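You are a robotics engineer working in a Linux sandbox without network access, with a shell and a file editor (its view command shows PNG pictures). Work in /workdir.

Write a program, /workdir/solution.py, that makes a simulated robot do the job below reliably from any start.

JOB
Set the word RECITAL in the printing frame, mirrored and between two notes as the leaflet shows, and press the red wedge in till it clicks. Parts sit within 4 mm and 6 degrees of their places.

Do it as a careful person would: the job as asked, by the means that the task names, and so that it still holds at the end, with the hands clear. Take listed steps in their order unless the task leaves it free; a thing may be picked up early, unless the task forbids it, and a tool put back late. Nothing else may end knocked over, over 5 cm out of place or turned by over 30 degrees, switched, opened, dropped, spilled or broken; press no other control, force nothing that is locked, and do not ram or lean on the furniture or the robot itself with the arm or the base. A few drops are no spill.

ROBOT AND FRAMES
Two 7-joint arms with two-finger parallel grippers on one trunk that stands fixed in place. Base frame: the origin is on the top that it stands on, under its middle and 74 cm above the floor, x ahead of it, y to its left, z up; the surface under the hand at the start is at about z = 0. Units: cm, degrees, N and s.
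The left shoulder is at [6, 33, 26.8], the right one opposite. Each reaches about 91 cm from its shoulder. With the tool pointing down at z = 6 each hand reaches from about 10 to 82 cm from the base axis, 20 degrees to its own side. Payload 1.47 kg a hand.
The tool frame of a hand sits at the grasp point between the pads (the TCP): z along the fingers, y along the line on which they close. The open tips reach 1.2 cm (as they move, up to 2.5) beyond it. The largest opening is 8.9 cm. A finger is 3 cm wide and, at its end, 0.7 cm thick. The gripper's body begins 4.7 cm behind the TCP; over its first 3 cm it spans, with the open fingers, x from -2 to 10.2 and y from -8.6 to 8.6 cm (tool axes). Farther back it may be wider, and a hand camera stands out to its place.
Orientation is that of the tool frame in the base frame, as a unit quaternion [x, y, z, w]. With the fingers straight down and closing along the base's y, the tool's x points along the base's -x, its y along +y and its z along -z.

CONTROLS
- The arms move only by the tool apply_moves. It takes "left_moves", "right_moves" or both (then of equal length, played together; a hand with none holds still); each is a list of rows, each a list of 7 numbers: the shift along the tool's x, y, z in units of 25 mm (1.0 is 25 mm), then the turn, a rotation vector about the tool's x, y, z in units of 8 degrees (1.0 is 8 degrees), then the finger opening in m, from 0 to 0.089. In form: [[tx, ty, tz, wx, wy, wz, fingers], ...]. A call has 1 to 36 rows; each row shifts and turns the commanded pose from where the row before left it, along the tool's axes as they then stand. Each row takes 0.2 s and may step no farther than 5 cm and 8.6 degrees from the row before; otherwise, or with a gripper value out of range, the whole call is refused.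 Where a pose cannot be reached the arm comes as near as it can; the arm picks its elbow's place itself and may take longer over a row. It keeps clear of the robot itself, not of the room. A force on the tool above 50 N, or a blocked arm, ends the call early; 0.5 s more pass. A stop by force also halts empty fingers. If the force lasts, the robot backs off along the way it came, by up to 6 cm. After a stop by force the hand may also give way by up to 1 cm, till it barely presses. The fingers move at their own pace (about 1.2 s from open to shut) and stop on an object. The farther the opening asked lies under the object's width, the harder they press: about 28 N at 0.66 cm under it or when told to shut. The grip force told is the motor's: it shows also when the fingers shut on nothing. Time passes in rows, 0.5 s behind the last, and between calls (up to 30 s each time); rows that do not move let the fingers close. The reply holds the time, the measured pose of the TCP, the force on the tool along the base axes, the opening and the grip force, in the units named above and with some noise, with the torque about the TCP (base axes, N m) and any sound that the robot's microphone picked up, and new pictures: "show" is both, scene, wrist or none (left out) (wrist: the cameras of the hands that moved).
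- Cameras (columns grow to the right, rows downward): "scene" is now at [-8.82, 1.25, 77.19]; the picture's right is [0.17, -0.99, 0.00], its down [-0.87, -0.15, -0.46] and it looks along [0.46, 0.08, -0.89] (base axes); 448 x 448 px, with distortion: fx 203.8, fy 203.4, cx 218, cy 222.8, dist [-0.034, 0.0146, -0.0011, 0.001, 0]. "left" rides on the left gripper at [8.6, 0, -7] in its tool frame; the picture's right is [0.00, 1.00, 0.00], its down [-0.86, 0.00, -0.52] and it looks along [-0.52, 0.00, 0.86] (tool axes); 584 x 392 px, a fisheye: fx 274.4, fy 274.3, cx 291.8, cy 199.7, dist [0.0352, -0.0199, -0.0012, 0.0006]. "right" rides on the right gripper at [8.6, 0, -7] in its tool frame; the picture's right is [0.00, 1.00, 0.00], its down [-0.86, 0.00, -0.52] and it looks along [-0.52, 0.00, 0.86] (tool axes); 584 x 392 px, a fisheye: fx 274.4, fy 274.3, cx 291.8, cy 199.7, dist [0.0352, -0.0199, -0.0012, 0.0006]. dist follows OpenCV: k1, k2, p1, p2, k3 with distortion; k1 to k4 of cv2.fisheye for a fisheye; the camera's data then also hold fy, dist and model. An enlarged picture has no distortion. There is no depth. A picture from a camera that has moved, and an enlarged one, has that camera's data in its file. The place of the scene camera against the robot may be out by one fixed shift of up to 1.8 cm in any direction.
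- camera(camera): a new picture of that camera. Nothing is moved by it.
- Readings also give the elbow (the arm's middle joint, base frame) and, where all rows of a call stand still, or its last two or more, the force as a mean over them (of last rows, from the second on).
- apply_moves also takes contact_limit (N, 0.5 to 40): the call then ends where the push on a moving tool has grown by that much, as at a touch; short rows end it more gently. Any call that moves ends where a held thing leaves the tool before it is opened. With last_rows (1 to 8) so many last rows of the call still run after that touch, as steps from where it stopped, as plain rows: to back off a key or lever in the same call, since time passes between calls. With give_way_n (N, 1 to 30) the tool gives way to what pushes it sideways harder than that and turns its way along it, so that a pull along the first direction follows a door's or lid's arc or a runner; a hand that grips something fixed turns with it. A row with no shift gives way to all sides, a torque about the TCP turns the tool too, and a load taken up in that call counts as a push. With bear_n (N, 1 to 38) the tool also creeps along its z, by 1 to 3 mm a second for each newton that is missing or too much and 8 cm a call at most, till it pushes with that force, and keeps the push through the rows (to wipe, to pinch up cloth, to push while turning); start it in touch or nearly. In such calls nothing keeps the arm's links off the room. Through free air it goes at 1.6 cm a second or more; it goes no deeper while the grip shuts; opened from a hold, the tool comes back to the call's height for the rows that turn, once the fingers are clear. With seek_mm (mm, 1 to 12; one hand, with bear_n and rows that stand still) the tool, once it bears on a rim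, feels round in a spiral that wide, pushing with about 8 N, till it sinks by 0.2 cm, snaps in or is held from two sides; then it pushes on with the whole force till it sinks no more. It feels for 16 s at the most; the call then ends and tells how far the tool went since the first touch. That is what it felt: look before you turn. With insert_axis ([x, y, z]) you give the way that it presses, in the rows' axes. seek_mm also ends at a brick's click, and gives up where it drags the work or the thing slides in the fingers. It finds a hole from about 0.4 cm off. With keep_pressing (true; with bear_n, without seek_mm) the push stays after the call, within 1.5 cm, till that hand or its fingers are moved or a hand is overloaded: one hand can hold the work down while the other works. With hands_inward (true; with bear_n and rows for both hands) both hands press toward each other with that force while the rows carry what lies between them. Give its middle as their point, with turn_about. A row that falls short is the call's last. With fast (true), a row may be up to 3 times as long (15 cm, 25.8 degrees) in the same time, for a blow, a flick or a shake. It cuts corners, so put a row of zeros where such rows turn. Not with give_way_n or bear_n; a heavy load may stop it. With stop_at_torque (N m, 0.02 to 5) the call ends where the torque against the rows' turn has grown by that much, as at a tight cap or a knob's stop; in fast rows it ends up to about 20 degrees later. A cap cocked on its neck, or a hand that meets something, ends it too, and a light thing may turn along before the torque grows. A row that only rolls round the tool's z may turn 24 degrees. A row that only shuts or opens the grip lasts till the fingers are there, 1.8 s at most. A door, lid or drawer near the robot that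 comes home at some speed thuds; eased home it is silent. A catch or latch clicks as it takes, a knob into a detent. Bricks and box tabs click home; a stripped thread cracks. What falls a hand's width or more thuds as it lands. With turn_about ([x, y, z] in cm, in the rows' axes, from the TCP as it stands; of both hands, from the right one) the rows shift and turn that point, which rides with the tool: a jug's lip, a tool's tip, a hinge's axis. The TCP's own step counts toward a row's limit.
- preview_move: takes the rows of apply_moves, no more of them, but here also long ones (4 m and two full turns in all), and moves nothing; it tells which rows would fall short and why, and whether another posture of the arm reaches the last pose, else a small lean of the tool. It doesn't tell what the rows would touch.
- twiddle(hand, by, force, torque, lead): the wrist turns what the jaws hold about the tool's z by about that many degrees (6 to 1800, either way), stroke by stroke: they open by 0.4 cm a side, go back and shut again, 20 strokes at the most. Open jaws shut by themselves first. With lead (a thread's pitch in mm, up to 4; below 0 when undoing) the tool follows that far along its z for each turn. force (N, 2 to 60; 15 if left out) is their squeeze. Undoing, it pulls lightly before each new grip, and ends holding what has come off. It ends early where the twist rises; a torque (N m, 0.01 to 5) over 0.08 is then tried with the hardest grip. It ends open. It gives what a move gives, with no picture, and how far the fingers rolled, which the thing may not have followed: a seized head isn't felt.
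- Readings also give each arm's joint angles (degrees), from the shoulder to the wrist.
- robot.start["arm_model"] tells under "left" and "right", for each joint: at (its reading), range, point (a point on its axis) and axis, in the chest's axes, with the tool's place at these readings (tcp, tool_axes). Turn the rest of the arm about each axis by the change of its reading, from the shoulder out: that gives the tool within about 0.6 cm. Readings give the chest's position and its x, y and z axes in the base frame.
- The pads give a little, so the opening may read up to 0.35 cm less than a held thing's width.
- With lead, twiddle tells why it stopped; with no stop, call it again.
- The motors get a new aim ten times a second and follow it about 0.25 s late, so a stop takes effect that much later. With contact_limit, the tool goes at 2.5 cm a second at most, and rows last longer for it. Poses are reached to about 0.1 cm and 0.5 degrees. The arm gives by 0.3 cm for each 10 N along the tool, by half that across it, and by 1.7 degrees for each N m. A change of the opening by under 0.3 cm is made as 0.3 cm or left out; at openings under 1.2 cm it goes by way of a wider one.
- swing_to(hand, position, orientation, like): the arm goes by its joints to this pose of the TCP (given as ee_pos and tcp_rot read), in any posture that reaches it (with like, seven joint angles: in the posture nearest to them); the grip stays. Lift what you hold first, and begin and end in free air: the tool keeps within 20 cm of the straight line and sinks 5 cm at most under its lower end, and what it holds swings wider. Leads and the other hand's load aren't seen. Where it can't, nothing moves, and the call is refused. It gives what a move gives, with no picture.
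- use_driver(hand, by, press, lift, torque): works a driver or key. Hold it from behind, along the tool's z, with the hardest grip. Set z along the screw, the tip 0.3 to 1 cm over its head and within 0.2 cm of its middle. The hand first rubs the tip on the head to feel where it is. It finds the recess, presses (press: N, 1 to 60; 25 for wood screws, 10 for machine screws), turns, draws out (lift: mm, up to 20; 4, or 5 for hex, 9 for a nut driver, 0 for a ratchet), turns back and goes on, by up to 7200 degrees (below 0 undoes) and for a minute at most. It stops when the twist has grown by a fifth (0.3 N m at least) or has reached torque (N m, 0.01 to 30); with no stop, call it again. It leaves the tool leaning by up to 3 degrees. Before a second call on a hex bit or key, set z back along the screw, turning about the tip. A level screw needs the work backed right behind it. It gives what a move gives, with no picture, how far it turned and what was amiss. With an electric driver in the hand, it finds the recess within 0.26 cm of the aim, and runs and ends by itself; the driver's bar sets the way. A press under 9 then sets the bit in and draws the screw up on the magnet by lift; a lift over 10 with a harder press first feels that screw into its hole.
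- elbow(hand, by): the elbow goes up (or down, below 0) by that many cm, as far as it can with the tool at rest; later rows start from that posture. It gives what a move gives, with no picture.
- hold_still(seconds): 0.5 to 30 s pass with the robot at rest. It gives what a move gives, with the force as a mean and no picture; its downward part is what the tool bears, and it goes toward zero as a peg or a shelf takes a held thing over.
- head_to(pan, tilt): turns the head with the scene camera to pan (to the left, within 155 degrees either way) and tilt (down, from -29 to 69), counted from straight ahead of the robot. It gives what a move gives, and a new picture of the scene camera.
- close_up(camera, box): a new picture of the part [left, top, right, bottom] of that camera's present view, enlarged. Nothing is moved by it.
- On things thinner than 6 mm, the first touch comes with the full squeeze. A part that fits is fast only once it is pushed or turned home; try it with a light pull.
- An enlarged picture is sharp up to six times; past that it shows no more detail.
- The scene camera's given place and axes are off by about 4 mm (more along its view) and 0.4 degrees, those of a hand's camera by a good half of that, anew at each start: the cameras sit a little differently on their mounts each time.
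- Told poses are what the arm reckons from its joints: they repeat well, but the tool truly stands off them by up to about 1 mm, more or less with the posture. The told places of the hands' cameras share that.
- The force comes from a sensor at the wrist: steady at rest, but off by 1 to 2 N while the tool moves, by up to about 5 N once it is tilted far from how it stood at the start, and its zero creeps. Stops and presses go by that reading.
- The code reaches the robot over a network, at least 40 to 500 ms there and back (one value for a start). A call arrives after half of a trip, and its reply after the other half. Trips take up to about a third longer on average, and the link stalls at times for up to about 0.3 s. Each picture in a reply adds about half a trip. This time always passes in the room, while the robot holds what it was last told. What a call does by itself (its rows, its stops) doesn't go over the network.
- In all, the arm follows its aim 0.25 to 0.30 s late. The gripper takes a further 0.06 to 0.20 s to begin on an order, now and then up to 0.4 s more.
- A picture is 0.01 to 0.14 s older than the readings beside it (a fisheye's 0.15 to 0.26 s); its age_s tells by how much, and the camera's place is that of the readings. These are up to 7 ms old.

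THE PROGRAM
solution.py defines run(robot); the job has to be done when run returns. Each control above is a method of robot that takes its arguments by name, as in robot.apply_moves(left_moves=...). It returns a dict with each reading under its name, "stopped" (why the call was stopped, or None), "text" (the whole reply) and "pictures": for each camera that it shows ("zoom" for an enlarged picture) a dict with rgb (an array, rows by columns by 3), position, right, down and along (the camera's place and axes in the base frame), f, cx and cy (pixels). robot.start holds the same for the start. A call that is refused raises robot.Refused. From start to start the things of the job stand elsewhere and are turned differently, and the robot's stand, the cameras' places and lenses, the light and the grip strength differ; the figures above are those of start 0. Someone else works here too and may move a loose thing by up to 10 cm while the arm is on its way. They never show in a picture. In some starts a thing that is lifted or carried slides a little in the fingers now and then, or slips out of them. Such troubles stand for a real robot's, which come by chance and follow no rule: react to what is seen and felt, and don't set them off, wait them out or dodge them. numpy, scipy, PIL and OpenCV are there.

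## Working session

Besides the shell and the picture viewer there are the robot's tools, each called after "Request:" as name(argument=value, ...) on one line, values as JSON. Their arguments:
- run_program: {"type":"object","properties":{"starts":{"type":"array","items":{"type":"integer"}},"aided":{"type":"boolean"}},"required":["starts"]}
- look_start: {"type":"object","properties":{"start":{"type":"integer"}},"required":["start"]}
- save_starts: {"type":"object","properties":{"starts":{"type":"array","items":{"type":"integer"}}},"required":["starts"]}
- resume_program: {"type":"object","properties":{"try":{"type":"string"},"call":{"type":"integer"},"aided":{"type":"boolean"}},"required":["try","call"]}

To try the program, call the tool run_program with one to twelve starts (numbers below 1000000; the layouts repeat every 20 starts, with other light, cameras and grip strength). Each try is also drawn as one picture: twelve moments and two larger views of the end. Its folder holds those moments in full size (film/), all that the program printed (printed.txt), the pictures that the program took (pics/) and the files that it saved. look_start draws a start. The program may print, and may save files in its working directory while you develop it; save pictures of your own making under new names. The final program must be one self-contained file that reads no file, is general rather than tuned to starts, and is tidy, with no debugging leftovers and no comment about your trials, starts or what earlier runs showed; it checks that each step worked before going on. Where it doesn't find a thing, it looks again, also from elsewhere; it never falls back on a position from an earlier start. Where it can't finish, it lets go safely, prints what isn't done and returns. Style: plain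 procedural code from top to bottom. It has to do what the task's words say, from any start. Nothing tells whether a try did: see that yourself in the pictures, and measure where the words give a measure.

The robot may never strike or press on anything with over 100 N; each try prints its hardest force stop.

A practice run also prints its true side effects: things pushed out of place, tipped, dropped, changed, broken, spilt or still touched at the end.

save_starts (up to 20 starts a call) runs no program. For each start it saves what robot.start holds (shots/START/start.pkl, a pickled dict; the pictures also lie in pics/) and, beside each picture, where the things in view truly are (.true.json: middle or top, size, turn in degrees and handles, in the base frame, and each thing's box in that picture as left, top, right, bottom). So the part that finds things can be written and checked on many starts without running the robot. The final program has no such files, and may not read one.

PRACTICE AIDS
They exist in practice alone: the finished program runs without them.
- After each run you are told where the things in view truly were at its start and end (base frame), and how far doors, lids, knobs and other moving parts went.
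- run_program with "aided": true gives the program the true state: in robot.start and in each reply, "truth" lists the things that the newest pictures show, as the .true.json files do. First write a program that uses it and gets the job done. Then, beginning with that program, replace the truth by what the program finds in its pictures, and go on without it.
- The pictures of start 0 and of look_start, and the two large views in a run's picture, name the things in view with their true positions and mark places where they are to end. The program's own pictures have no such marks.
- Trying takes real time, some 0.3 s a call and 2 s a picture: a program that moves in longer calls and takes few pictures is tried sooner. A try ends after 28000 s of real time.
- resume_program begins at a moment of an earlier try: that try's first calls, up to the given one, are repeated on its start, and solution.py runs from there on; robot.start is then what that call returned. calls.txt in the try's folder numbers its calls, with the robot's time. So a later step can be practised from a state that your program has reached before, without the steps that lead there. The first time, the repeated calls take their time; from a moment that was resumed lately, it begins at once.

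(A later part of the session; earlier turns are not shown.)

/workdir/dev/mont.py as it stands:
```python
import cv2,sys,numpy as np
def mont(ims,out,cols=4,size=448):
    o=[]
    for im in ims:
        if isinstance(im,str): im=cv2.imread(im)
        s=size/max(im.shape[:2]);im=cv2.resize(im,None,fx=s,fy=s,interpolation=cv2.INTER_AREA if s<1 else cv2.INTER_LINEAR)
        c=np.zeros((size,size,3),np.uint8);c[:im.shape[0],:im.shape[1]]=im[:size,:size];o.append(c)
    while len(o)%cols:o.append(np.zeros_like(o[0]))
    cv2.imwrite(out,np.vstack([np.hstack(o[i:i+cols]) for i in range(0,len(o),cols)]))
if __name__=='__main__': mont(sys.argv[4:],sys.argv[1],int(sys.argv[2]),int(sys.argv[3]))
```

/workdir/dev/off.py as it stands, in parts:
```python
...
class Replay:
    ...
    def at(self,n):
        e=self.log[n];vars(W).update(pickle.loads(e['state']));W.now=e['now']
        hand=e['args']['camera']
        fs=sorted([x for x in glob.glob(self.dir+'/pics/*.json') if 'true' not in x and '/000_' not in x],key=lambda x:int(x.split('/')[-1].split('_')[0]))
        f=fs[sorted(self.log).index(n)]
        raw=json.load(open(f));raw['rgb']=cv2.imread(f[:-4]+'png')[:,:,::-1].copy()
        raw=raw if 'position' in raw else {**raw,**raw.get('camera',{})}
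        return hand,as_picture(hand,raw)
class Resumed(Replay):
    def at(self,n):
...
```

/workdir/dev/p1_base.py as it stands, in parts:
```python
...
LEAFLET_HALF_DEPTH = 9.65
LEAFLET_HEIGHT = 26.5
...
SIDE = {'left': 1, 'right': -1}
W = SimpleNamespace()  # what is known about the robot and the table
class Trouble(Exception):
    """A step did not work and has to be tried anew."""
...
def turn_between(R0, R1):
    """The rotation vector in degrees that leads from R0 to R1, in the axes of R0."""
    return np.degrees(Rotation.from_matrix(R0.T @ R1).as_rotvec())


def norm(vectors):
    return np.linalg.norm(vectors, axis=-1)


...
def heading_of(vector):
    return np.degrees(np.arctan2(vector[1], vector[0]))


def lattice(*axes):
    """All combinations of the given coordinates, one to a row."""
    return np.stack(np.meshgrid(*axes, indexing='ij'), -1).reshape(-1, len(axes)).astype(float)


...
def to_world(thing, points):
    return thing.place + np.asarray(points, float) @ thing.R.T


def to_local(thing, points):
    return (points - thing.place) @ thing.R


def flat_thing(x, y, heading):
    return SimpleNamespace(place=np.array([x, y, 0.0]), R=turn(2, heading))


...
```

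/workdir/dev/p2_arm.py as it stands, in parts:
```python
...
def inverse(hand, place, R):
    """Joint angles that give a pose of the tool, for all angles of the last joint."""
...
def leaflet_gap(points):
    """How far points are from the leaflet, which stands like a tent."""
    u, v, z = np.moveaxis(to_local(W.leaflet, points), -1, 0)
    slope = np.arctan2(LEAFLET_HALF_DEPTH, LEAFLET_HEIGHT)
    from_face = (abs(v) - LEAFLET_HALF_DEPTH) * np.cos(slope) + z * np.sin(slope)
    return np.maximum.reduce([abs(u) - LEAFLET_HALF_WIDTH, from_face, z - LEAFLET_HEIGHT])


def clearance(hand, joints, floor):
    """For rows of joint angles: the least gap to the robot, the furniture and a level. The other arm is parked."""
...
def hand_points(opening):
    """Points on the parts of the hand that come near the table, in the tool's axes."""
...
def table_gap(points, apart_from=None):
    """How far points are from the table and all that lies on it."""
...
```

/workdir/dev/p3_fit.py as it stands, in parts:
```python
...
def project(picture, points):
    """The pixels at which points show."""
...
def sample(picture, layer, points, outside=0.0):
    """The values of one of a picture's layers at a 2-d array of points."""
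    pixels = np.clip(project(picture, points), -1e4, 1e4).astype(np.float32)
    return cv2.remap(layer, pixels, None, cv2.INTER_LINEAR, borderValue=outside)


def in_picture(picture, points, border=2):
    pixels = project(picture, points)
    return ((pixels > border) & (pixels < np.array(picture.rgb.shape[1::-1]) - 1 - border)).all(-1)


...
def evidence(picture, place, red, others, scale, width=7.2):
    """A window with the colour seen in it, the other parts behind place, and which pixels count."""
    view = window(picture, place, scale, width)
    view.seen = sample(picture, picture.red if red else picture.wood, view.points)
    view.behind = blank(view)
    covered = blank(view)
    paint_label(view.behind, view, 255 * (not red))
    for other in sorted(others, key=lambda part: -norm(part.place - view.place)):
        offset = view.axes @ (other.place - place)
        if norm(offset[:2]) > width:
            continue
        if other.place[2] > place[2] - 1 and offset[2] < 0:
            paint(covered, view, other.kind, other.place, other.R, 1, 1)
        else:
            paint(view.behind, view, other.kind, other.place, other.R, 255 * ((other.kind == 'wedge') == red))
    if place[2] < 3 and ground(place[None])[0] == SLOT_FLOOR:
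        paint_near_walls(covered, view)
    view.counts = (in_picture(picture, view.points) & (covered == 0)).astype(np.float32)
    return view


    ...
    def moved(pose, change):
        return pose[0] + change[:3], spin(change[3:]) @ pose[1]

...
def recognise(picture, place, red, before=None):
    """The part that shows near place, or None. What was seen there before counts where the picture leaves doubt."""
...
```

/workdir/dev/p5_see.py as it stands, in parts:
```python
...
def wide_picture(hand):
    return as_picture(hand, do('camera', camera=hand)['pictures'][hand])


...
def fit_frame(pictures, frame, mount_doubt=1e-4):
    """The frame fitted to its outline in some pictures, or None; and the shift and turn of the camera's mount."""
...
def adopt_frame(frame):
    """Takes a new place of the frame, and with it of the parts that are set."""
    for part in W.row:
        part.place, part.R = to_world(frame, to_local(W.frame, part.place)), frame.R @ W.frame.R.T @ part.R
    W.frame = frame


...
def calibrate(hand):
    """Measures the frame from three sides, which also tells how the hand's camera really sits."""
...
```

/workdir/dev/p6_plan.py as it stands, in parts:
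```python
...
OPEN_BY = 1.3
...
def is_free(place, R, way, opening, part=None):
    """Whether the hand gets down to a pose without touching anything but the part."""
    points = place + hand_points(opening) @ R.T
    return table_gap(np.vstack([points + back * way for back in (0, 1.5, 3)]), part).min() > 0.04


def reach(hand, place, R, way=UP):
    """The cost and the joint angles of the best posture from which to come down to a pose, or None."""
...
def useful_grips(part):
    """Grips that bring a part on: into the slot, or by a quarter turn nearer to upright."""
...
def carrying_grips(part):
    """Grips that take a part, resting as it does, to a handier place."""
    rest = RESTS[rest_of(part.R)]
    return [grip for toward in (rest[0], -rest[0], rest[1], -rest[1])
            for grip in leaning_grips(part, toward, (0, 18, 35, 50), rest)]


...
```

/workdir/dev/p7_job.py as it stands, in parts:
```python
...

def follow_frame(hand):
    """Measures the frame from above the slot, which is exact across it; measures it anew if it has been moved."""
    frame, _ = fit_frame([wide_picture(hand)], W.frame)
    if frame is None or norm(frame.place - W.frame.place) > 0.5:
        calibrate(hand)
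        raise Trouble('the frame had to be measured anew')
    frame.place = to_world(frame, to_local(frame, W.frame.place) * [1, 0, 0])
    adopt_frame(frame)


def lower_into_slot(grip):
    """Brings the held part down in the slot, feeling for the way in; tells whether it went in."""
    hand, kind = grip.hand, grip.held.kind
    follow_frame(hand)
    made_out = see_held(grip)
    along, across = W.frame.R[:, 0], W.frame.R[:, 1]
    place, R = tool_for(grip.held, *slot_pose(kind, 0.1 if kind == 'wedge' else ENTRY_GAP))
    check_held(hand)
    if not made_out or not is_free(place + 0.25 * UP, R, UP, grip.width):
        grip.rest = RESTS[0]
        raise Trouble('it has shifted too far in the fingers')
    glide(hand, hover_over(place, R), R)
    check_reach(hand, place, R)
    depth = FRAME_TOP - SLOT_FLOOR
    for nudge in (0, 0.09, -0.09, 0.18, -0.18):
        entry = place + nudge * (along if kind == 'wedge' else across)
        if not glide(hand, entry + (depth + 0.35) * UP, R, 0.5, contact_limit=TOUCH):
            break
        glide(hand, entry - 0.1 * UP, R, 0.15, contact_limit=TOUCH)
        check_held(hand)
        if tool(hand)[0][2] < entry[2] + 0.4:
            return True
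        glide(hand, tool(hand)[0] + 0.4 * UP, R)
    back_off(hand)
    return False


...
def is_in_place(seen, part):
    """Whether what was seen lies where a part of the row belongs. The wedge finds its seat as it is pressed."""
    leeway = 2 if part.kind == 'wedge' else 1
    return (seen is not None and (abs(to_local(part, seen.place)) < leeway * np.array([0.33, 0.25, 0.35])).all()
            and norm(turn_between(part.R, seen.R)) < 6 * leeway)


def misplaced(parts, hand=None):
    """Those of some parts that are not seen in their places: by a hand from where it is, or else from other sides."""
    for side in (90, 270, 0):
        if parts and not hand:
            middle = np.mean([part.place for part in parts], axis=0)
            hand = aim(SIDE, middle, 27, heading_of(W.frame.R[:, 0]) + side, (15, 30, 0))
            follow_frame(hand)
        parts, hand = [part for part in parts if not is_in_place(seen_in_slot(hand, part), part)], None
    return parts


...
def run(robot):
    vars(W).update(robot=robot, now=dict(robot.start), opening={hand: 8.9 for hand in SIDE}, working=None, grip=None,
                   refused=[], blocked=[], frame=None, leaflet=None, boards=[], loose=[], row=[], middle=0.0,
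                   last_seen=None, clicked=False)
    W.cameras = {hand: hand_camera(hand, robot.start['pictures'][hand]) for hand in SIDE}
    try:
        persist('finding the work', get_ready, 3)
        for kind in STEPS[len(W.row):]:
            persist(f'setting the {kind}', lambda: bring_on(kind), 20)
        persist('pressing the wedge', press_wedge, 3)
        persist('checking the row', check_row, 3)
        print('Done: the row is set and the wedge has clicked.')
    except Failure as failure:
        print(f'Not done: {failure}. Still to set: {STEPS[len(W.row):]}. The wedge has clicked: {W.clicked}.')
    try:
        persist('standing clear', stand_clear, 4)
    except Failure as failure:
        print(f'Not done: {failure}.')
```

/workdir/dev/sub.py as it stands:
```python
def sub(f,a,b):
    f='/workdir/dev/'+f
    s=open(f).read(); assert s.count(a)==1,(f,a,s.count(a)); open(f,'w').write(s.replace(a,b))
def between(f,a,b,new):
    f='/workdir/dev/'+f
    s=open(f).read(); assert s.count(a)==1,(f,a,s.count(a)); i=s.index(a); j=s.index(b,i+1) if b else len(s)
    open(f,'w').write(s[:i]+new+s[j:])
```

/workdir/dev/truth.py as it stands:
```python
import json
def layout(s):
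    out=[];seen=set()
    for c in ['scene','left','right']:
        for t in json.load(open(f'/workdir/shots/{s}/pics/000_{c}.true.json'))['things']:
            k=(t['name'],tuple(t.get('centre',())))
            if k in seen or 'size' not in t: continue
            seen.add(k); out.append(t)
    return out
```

View /workdir/v/a.png

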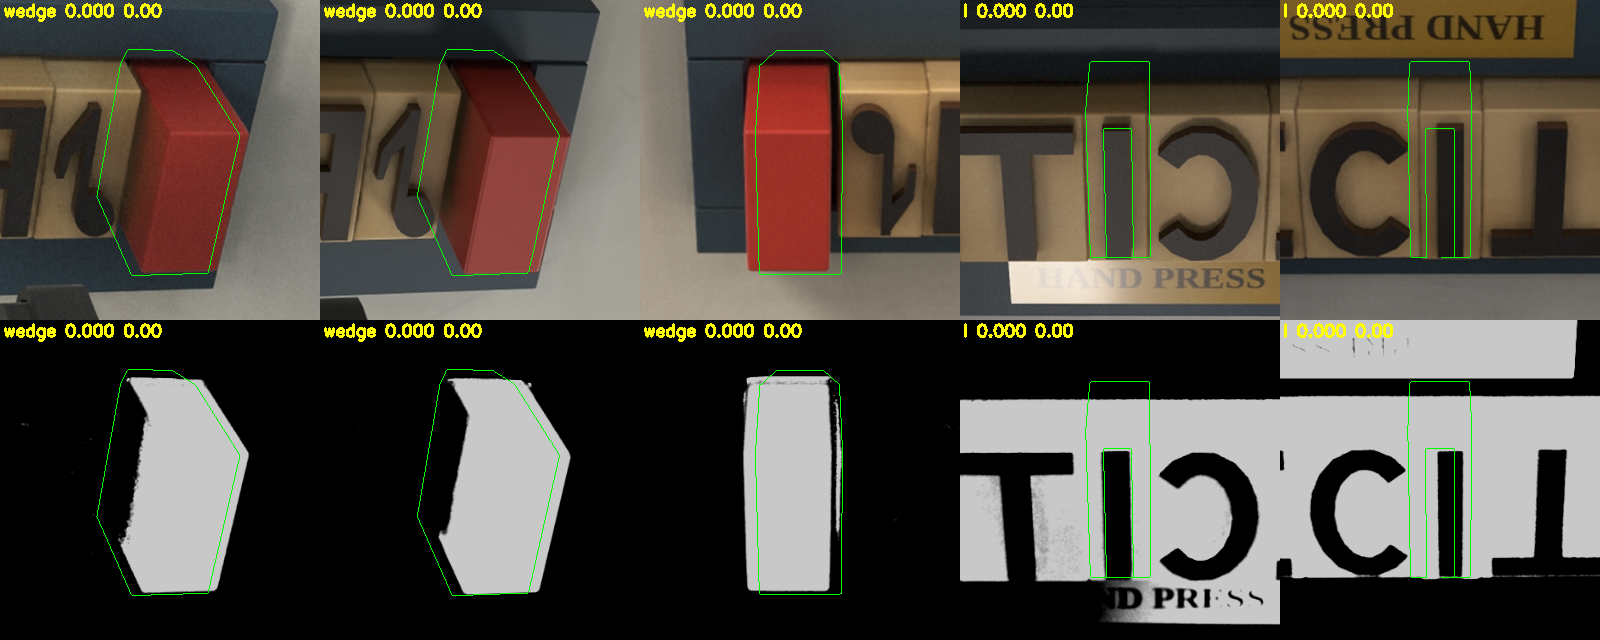

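```bash
cd /workdir && python3 - <<'P'
import sys; sys.path.insert(0,'dev')
from sub import *
sub('p3_fit.py','''        offset = view.axes @ (other.place - place)
        if norm(offset[:2]) > width:
            continue
        if other.place[2] > place[2] - 1 and offset[2] < 0:
''','''        offset = other.place - place
        if norm(view.axes[:2] @ offset) > width:
            continue
        if offset[2] > -1.5 and offset[:2] @ (view.place - place - offset / 2)[:2] > 0:
''')
between('p7_job.py','def follow_frame(','def lower_into_slot','''def follow_frame(hand):
    """Measures the frame from above the slot, which is exact across it; measures it anew if it seems to have moved."""
    frame, _ = fit_frame([wide_picture(hand)], W.frame)
    just_measured, W.just_measured = W.just_measured, False
    if frame and abs(to_local(W.frame, frame.place)[1]) < 0.5:
        frame.place = to_world(frame, to_local(frame, W.frame.place) * [1, 0, 0])
        adopt_frame(frame)
    elif not just_measured:
        calibrate(hand)
        W.just_measured = True
        raise Trouble('the frame had to be measured anew')


''')
sub('p7_job.py','''(15, 30, 0))
            follow_frame(hand)
''','''(15, 30, 0))
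''')
sub('p7_job.py','''last_seen=None, clicked=False)''','''last_seen=None, just_measured=False, clicked=False)''')
sub('p7_job.py','''            and norm(turn_between(part.R, seen.R)) < 6 * leeway)''','''            and (abs(turn_between(part.R, seen.R)) < leeway * np.array([8, 10, 5])).all())''')
P
cat > /tmp/f3.py <<'P'
exec(open('/workdir/dev/off.py').read())
r=Replay(14,3);hand,pic=r.at(300)
part=recognise(pic,np.array([49.6,-19.88,1.8]),False)
print(part.place,W.leaflet.place,heading_of(W.leaflet.R[:,0]),leaflet_gap(part.place))
for name,gs in (('useful',useful_grips(part)),('carry',carrying_grips(part))):
  for g in gs:
    fr=is_free(g.place,g.R,g.way,g.width+OPEN_BY,part)
    pts=g.place+hand_points(g.width+OPEN_BY)@g.R.T
    j=inverse('right',g.place,g.R)
    print(name,'%.1f'%g.width,g.R[:,2],g.R[2,0].round(2),fr,'%.2f %.2f'%(table_gap(pts,part).min(),leaflet_gap(pts).min()),len(j),len(j) and clearance('right',j,-9).max().round(2),[bool(reach(h,g.place,g.R,g.way)) for h in SIDE])
P
python3 /tmp/f3.py | awk 'NR%2==1'
```

```text
[ 49.98 -19.67   1.1 ] [62.   -6.62  0.  ] -90.88888888888889 2.4112207855062686
useful 3.4 [ 0.41  0.12 -0.91] 0.42 False 0.00 0.70 18 -1.23 [False, False]
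useful 3.4 [ 0.41  0.12 -0.91] -0.42 False 0.00 0.70 18 -1.23 [False, False]
useful 3.4 [ 0.48  0.14 -0.87] 0.5 True 0.14 0.84 10 -1.22 [False, False]
useful 3.4 [ 0.48  0.14 -0.87] -0.5 True 0.14 0.84 10 -1.22 [False, False]
useful 3.4 [ 0.55  0.16 -0.82] 0.57 True 0.29 0.99 0 0 [False, False]
useful 3.4 [ 0.55  0.16 -0.82] -0.57 True 0.29 0.99 0 0 [False, False]
useful 3.4 [ 0.79  0.22 -0.57] 0.82 True 0.63 1.59 0 0 [False, False]
useful 3.4 [ 0.79  0.22 -0.57] -0.82 False -1.68 1.59 0 0 [False, False]
useful 3.4 [ 0.83  0.24 -0.5 ] 0.87 True 0.62 1.74 0 0 [False, False]
useful 3.4 [ 0.83  0.24 -0.5 ] -0.87 False -2.87 1.74 0 0 [False, False]
useful 3.4 [ 0.87  0.25 -0.42] 0.91 True 0.56 1.89 0 0 [False, False]
useful 3.4 [ 0.87  0.25 -0.42] -0.91 False -4.03 1.89 0 0 [False, False]
carry 3.4 [ 0.  0. -1.] 0.0 False -5.68 -4.98 38 -5.29 [False, False]
carry 3.4 [ 0.  0. -1.] 0.0 False -0.48 0.22 31 -1.14 [False, False]
carry 3.4 [ 0.3   0.08 -0.95] 0.31 False -1.36 -0.66 12 -1.24 [False, False]
carry 3.4 [ 0.3   0.08 -0.95] -0.31 False -0.19 0.51 12 -1.24 [False, False]
carry 3.4 [ 0.55  0.16 -0.82] 0.57 True 0.29 0.99 0 0 [False, False]
carry 3.4 [ 0.55  0.16 -0.82] -0.57 True 0.29 0.99 0 0 [False, False]
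carry 3.4 [ 0.74  0.21 -0.64] 0.77 True 0.64 1.44 0 0 [False, False]
carry 3.4 [ 0.74  0.21 -0.64] -0.77 False -0.48 1.44 0 0 [False, False]
carry 3.4 [ 0.  0. -1.] 0.0 False -0.48 0.22 31 -1.14 [False, False]
carry 3.4 [ 0.  0. -1.] 0.0 False -5.68 -4.98 38 -5.29 [False, False]
carry 3.4 [-0.3  -0.08 -0.95] 0.31 False -3.84 -3.14 26 -3.48 [False, False]
carry 3.4 [-0.3  -0.08 -0.95] -0.31 False -7.52 -6.82 33 -9.05 [False, False]
carry 3.4 [-0.55 -0.16 -0.82] 0.57 False -6.82 -6.12 22 -7.85 [False, False]
carry 3.4 [-0.55 -0.16 -0.82] -0.57 False -8.57 -7.87 29 -9.08 [False, False]
carry 3.4 [-0.74 -0.21 -0.64] 0.77 False -8.33 -7.63 15 -10.18 [False, False]
carry 3.4 [-0.74 -0.21 -0.64] -0.77 False -9.72 -9.02 22 -10.18 [False, False]
carry 2.3 [ 0.  0. -1.] 0.0 False -2.80 -2.10 38 -2.23 [False, False]
carry 2.3 [ 0.  0. -1.] 0.0 False -2.80 -2.10 38 -2.23 [False, False]
carry 2.3 [-0.08  0.3  -0.95] 0.31 False -3.60 -2.90 39 -2.95 [False, False]
carry 2.3 [-0.08  0.3  -0.95] -0.31 False -3.60 -2.90 39 -2.95 [False, False]
carry 2.3 [-0.16  0.55 -0.82] 0.57 False -4.36 -3.66 36 -3.69 [False, False]
carry 2.3 [-0.16  0.55 -0.82] -0.57 False -4.36 -3.66 36 -3.69 [False, False]
carry 2.3 [-0.21  0.74 -0.64] 0.77 False -4.45 -3.75 33 -4.43 [False, False]
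carry 2.3 [-0.21  0.74 -0.64] -0.77 False -4.45 -3.75 33 -4.43 [False, False]
carry 2.3 [ 0.  0. -1.] 0.0 False -2.80 -2.10 38 -2.23 [False, False]
carry 2.3 [ 0.  0. -1.] 0.0 False -2.80 -2.10 38 -2.23 [False, False]
carry 2.3 [ 0.08 -0.3  -0.95] 0.31 False -2.11 -1.41 40 -1.69 [False, False]
carry 2.3 [ 0.08 -0.3  -0.95] -0.31 False -2.11 -1.41 40 -1.69 [False, False]
carry 2.3 [ 0.16 -0.55 -0.82] 0.57 False -1.60 -0.90 36 -1.36 [False, False]
carry 2.3 [ 0.16 -0.55 -0.82] -0.57 False -1.60 -0.90 36 -1.36 [False, False]
carry 2.3 [ 0.21 -0.74 -0.64] 0.77 False -1.66 -0.96 32 -1.32 [False, False]
carry 2.3 [ 0.21 -0.74 -0.64] -0.77 False -1.66 -0.96 32 -1.32 [False, False]
```

```bash
cd /workdir && python3 - <<'P'
import sys,glob,re
sys.path.insert(0,'dev')
from truth import layout
for d in sorted(glob.glob('runs/01[234]_*')+glob.glob('runs/008*')):
    s=int(d.split('start')[1])
    l=[x for x in open(d+'/printed.txt') if 'layout' in x]
    if not l: continue
    print(s,re.sub(' +',' ',l[0].split('layout')[1].strip()))
    print('     ',[(t['centre'][:2],t['yaw']) for t in layout(s) if re.search('leaflet|board|frame',t['name'])])
P
cat > /tmp/f4.py <<'P'
exec(open('/workdir/dev/off.py').read())
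r=Replay(14,3);n=[k for k in r.log if r.log[k]['name']=='camera']
print(n)
hand,pic=r.at(276)
im=cv2.resize(pic.rgb,None,fx=2,fy=2)[:,:,::-1].copy()
for lf,c in ((W.leaflet,(0,0,255)),(flat_thing(63.1,-6.9,-88),(0,255,0))):
    for pts in (lattice(np.linspace(-21,21,60),[-9.65],[0]),np.array([[s*21,-9.65*(1-t),26.5*t] for s in (1,-1) for t in np.linspace(0,1,30)])):
        for p in project(pic,to_world(lf,pts)): cv2.circle(im,tuple(((p+.5)*2).astype(int).tolist()),1,c,-1)
cv2.imwrite('/workdir/v/a.png',im)
P
python3 /tmp/f4.py
```

```text
0 [(array([22.4, 5.6]), np.float64(-110.7), np.float64(0.59)), (array([54.78, -4.84]), np.float64(-92.2), np.float64(0.4)), (array([28.83, 30.27]), np.float64(-7.2), np.float64(0.38)), (array([ 28.33, -20.23]), np.float64(0.0), np.float64(0.39))]
      [([22.4, 5.3], -110.0), ([54.9, -4.9], -91.0), ([28.5, -20.5], -90.0), ([28.8, 30.0], -97.0)]
1 ['[16.8 -8.53] -83.3 0.65', '[ 52.22 -20.98] -87.8 0.49', '[23.67 15.47] 0.0 0.37', '[ 23.83 -34.53] -4.4 0.35']
      [([16.5, -8.5], -82.0), ([52.6, -21.8], -87.0), ([23.9, -34.9], -94.0)]
2 ['[30.53 -3.07] 179.3 0.62', '[59.67 -8.84] -102.4 0.37', '[33.5 19.77] 0.0 0.38', '[ 33.5 -31.07] 0.6 0.33']
      [([30.8, -2.7], 179.0), ([60.2, -8.2], -102.0), ([33.5, -30.5], -90.0), ([33.5, 20.5], -90.0)]
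3 ['[24.67 -4.27] 24.0 0.68', '[62. -6.6] -90.9 0.38', '[34. 19.4] -5.0 0.35', '[ 33.67 -32.1 ] 7.2 0.36']
      [([25.1, -4.1], 24.0), ([34.1, -31.7], -83.0), ([63.1, -6.9], -88.0), ([34.6, 19.6], -95.0)]
6 ['[24.13 -5.2 ] 94.7 0.69', '[ 58.11 -15.76] -93.6 0.47', '[29.67 22.63] 13.3 0.40', '[ 30.83 -32.53] 7.2 0.38']
      [([23.9, -5.1], 95.0), ([31.0, -32.4], -83.0), ([59.1, -16.6], -92.0), ([29.3, 22.9], -74.0)]
15 ['[31.6 3.2] -105.3 0.69', '[63.78 18.2 ] -109.6 0.37', '[33.5 29.7] -1.1 0.37', '[ 33.33 -20.63] 0.6 0.38']
      [([31.6, 3.5], -106.0), ([33.5, -20.5], -90.0), ([60.0, 5.0], -93.0), ([33.5, 30.5], -90.0)]
3 ['[24.67 -4.4 ] 24.7 0.68', '[62. -6.62] -90.9 0.38', '[33.83 19.43] -4.4 0.36', '[ 33.67 -32.07] 7.2 0.36']
      [([25.1, -4.1], 24.0), ([34.1, -31.7], -83.0), ([63.1, -6.9], -88.0), ([34.6, 19.6], -95.0)]
4 ['[28.8 -8. ] -144.0 0.68', '[ 60.22 -16.33] -83.3 0.38', '[33.5 14.67] -2.2 0.41', '[ 33.67 -36.83] 2.8 0.38']
      [([28.8, -8.3], -144.0), ([33.8, -37.5], -86.0), ([61.1, -17.4], -82.0), ([33.3, 14.6], -92.0)]
5 ['[21.2 -4.13] 56.0 0.66', '[ 54.22 -11.24] -91.3 0.54', '[23.33 20.37] -0.6 0.40', '[ 23.33 -29.8 ] -0.6 0.35']
      [([21.0, -4.3], 56.0), ([54.6, -11.9], -90.0)]
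6 ['[24.13 -5.2 ] 94.7 0.69', '[ 58. -15.64] -93.1 0.48', '[29.67 22.8 ] 14.4 0.40', '[ 30.83 -32.53] 7.2 0.38']
      [([23.9, -5.1], 95.0), ([31.0, -32.4], -83.0), ([59.1, -16.6], -92.0), ([29.3, 22.9], -74.0)]
7 ['[25.87 -8.67] -1.3 0.70', '[ 62.11 -12.67] -94.4 0.44', '[38.17 23.33] -18.3 0.39', '[ 35.5 -30.33] 8.3 0.35']
      [([25.7, -8.8], -1.0), ([35.5, -30.6], -82.0), ([38.2, 23.6], -109.0), ([62.3, -12.8], -94.0)]
8 ['[25.73 18.93] -88.0 0.61', '[57.33 20.49] -87.8 0.43', '[28.67 45.6 ] -0.6 0.35', '[28.33 -5.73] -0.6 0.42']
      [([26.0, 19.0], -88.0), ([57.4, 21.5], -87.0), ([28.5, -5.5], -90.0), ([28.5, 45.5], -90.0)]
9 ['[32.53 -5.33] -158.7 0.71', '[60.67 -8.11] -94.9 0.42', '[34.33 19.33] -3.9 0.40', '[ 33.33 -32. ] 13.3 0.39']
      [([32.4, -5.1], -159.0), ([33.4, -31.7], -75.0), ([60.9, -8.1], -91.0), ([34.0, 19.6], -94.0)]
[12, 24, 28, 31, 35, 40, 43, 47, 48, 61, 82, 106, 152, 186, 211, 234, 276, 283, 285, 287, 289, 291, 293, 295, 297, 299, 301, 303, 305, 307, 309, 311, 313, 315, 317]
```

View /workdir/v/a.png

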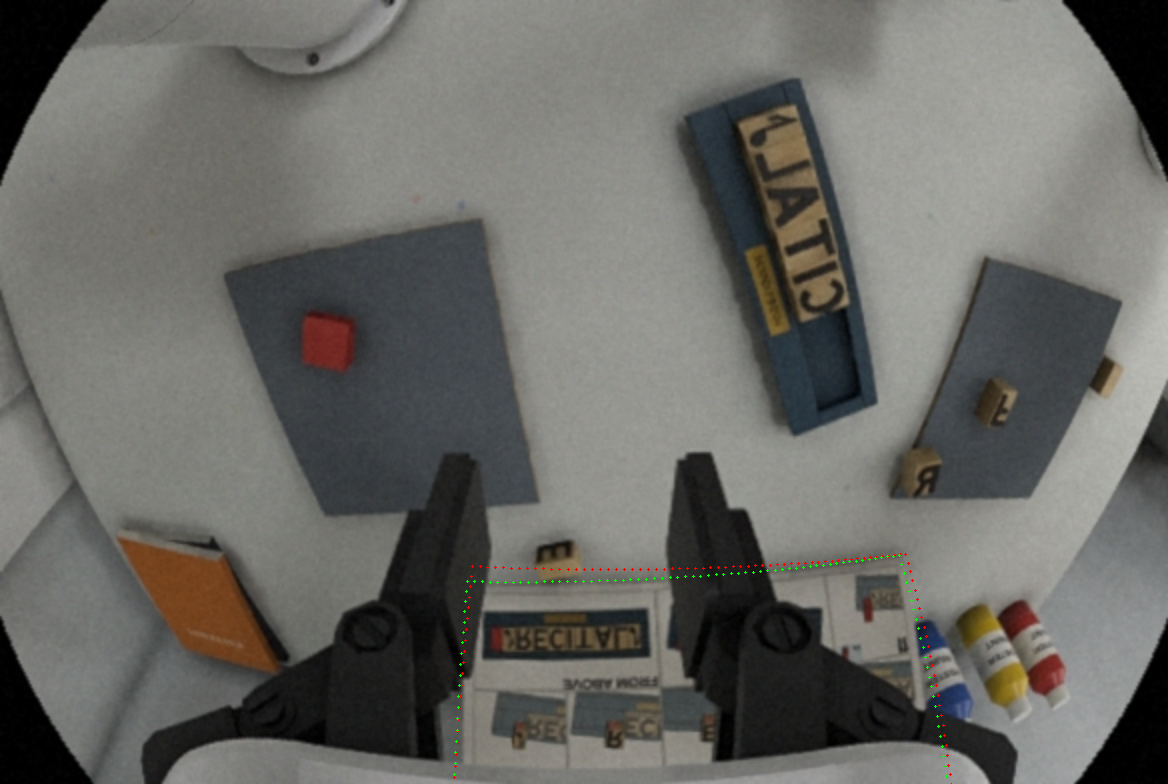

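```bash
cd /workdir && cat > /tmp/f5.py <<'P'
exec(open('/workdir/dev/off.py').read())
ims=[];rect=[]
for s in (15,3,9):
    r=Replay(14,s);n=[k for k in r.log if r.log[k]['name']=='camera']
    hand,pic=r.at(n[0])
    t=[t for t in layout(s) if 'leaflet' in t['name']][0]
    lf=flat_thing(*t['centre'][:2],t['yaw'])
    us,zs=np.arange(-24,24,0.08),np.arange(28,-3,-0.08)
    g=lattice(zs,us);z,u=g.T
    pts=to_world(lf,np.column_stack([u,LEAFLET_HALF_DEPTH*(z/LEAFLET_HEIGHT-1),z])).reshape(len(zs),len(us),3)
    im=sample(pic,pic.rgb,pts)[:,:,::-1].copy()
    for uu in range(-20,21,10): cv2.line(im,(int((uu+24)/.08),340),(int((uu+24)/.08),360),(0,255,0),1)
    for zz in range(0,28,5): cv2.line(im,(0,int((28-zz)/.08)),(40,int((28-zz)/.08)),(0,255,0),1)
    rect.append(im);ims.append(cv2.resize(pic.rgb[:,:,::-1],(600,403)))
cv2.imwrite('/workdir/v/a.png',np.vstack([np.hstack(ims),np.hstack(rect)]))
P
python3 /tmp/f5.py
```

```text
(no output)
```

View /workdir/v/a.png

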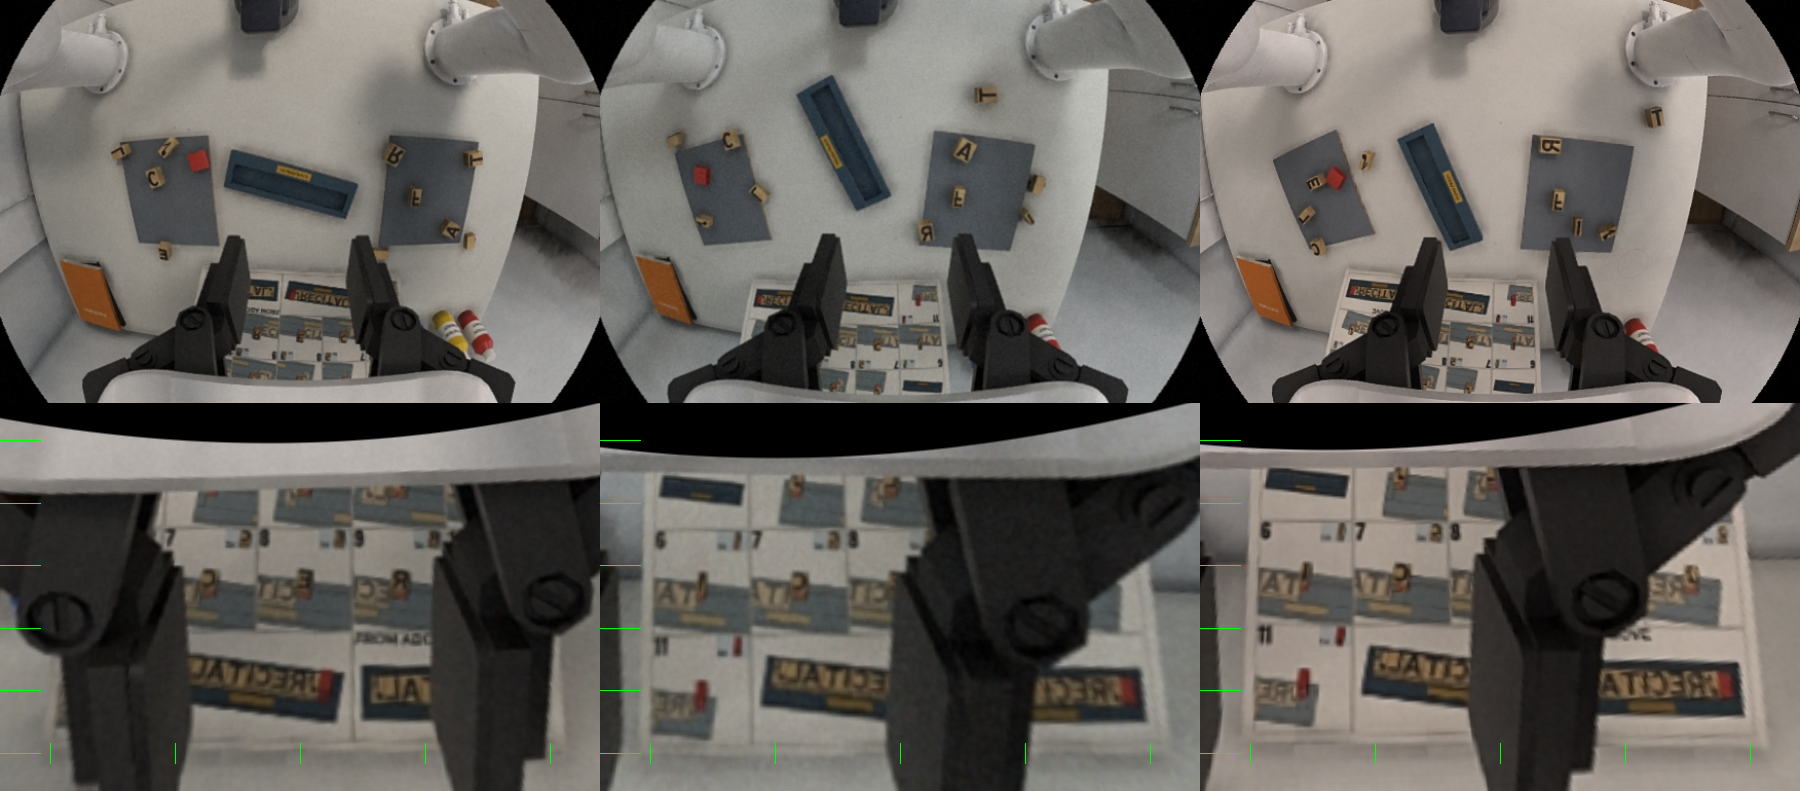

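```bash
cd /workdir && cat > /tmp/f6.py <<'P'
exec(open('/workdir/dev/off.py').read())
us,zs=np.arange(-24,24,0.04),np.arange(28,-3,-0.04)
g=lattice(zs,us);z,u=g.T
stack=[]
for s in (15,3,9,4,5,6,7,8):
    r=Replay(14,s);ns=[k for k in r.log if r.log[k]['name']=='camera' and k>49]
    t=[t for t in layout(s) if 'leaflet' in t['name']][0]
    lf=flat_thing(*t['centre'][:2],t['yaw'])
    pts=to_world(lf,np.column_stack([u,LEAFLET_HALF_DEPTH*(z/LEAFLET_HEIGHT-1),z])).reshape(len(zs),len(us),3)
    for n in ns[:9]:
        hand,pic=r.at(n)
        px=project(pic,pts)
        ok=in_picture(pic,pts)&(norm(px-pic.centre)<300)&~((px[...,1]>200)&(abs(px[...,0]-292)<60+(px[...,1]-200)*1.1))
        if ok.mean()>0.15:
            im=sample(pic,pic.rgb,pts).astype(np.float32);im*=190/np.percentile(im[ok],75);im[~ok]=np.nan;stack.append(im.astype(np.float16))
print(len(stack))
stack=stack[:45]
med=np.vstack([np.nanmedian(np.array([s[i:i+100] for s in stack],np.float32),0) for i in range(0,len(zs),100)])
im=np.clip(np.nan_to_num(med),0,255).astype(np.uint8)[:,:,::-1].copy()
for uu in range(-20,21,5): cv2.line(im,(int((uu+24)/.04),700),(int((uu+24)/.04),740),(0,255,0),1)
for zz in range(0,28,5): cv2.line(im,(0,int((28-zz)/.04)),(80,int((28-zz)/.04)),(0,255,0),1)
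cv2.imwrite('/workdir/v/a.png',im)
P
python3 -W ignore /tmp/f6.py
```

```text
30
```

View /workdir/v/a.png

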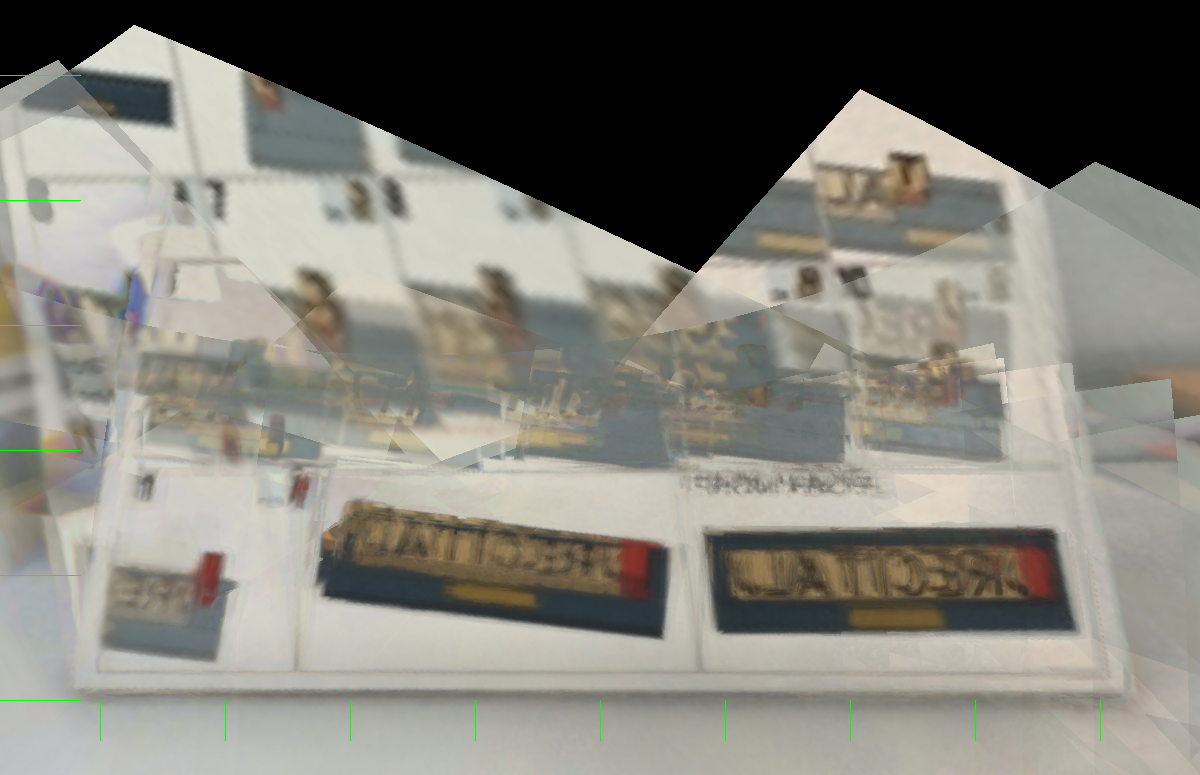

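```bash
cd /workdir && cat > /tmp/f7.py <<'P'
exec(open('/workdir/dev/off.py').read())
P=[]
for s in (15,3,9,4,5,6,7,8):
    r=Replay(14,s);ns=[k for k in r.log if r.log[k]['name']=='camera' and k>49]
    t=[t for t in layout(s) if 'leaflet' in t['name']][0]
    lf=flat_thing(*t['centre'][:2],t['yaw'])
    for n in ns[:9]:
        hand,pic=r.at(n);del pic.wood,pic.red,pic.unblue;P.append((lf,pic))
def rect(slope,off,step,zmax=30,col=False):
    us,vs=np.arange(-24,24,step),np.arange(zmax,-3,-step)
    v,u=lattice(vs,us).T
    out=[]
    for lf,pic in P:
        pts=to_world(lf,np.column_stack([u,off-LEAFLET_HALF_DEPTH+v*np.sin(np.radians(slope)),v*np.cos(np.radians(slope))])).reshape(len(vs),len(us),3)
        px=project(pic,pts)
        ok=in_picture(pic,pts)&(norm(px-pic.centre)<300)&~((px[...,1]>200)&(abs(px[...,0]-292)<60+(px[...,1]-200)*1.1))
        if ok.mean()>0.1:
            im=sample(pic,pic.rgb if col else pic.light,pts).astype(np.float32);im*=190/np.percentile(im[ok],75);im[~ok]=np.nan;out.append(im.astype(np.float16) if col else im)
    return out
best=[]
for slope in (20,24,27,30,33,36):
    row=[]
    for off in (-0.4,0,0.4,0.8):
        a=np.array(rect(slope,off,0.25,16))[:,:60,16:-16]
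        row.append(np.nanmean(abs(a-np.nanmedian(a,0))));best.append((row[-1],slope,off))
    print(slope,np.array(row))
_,slope,off=min(best)
stack=rect(slope,off,0.05,col=True)
med=np.vstack([np.nanmedian(np.array([s[i:i+100] for s in stack],np.float32),0) for i in range(0,len(stack[0]),100)])
im=np.clip(np.nan_to_num(med),0,255).astype(np.uint8)[:,:,::-1].copy()
for uu in range(-20,21,5): cv2.line(im,(int((uu+24)/.05),600),(int((uu+24)/.05),640),(0,255,0),1)
for zz in range(0,30,5): cv2.line(im,(0,int((30-zz)/.05)),(60,int((30-zz)/.05)),(0,255,0),1)
cv2.imwrite('/workdir/v/a.png',im)
P
python3 -W ignore /tmp/f7.py
```

```text
20 [25.37 22.3  19.11 17.8 ]
24 [21.61 18.12 16.07 16.97]
27 [18.35 15.25 15.65 18.71]
30 [15.06 15.27 18.16 21.22]
33 [15.55 17.79 20.66 23.41]
36 [17.82 20.26 22.89 25.29]
```

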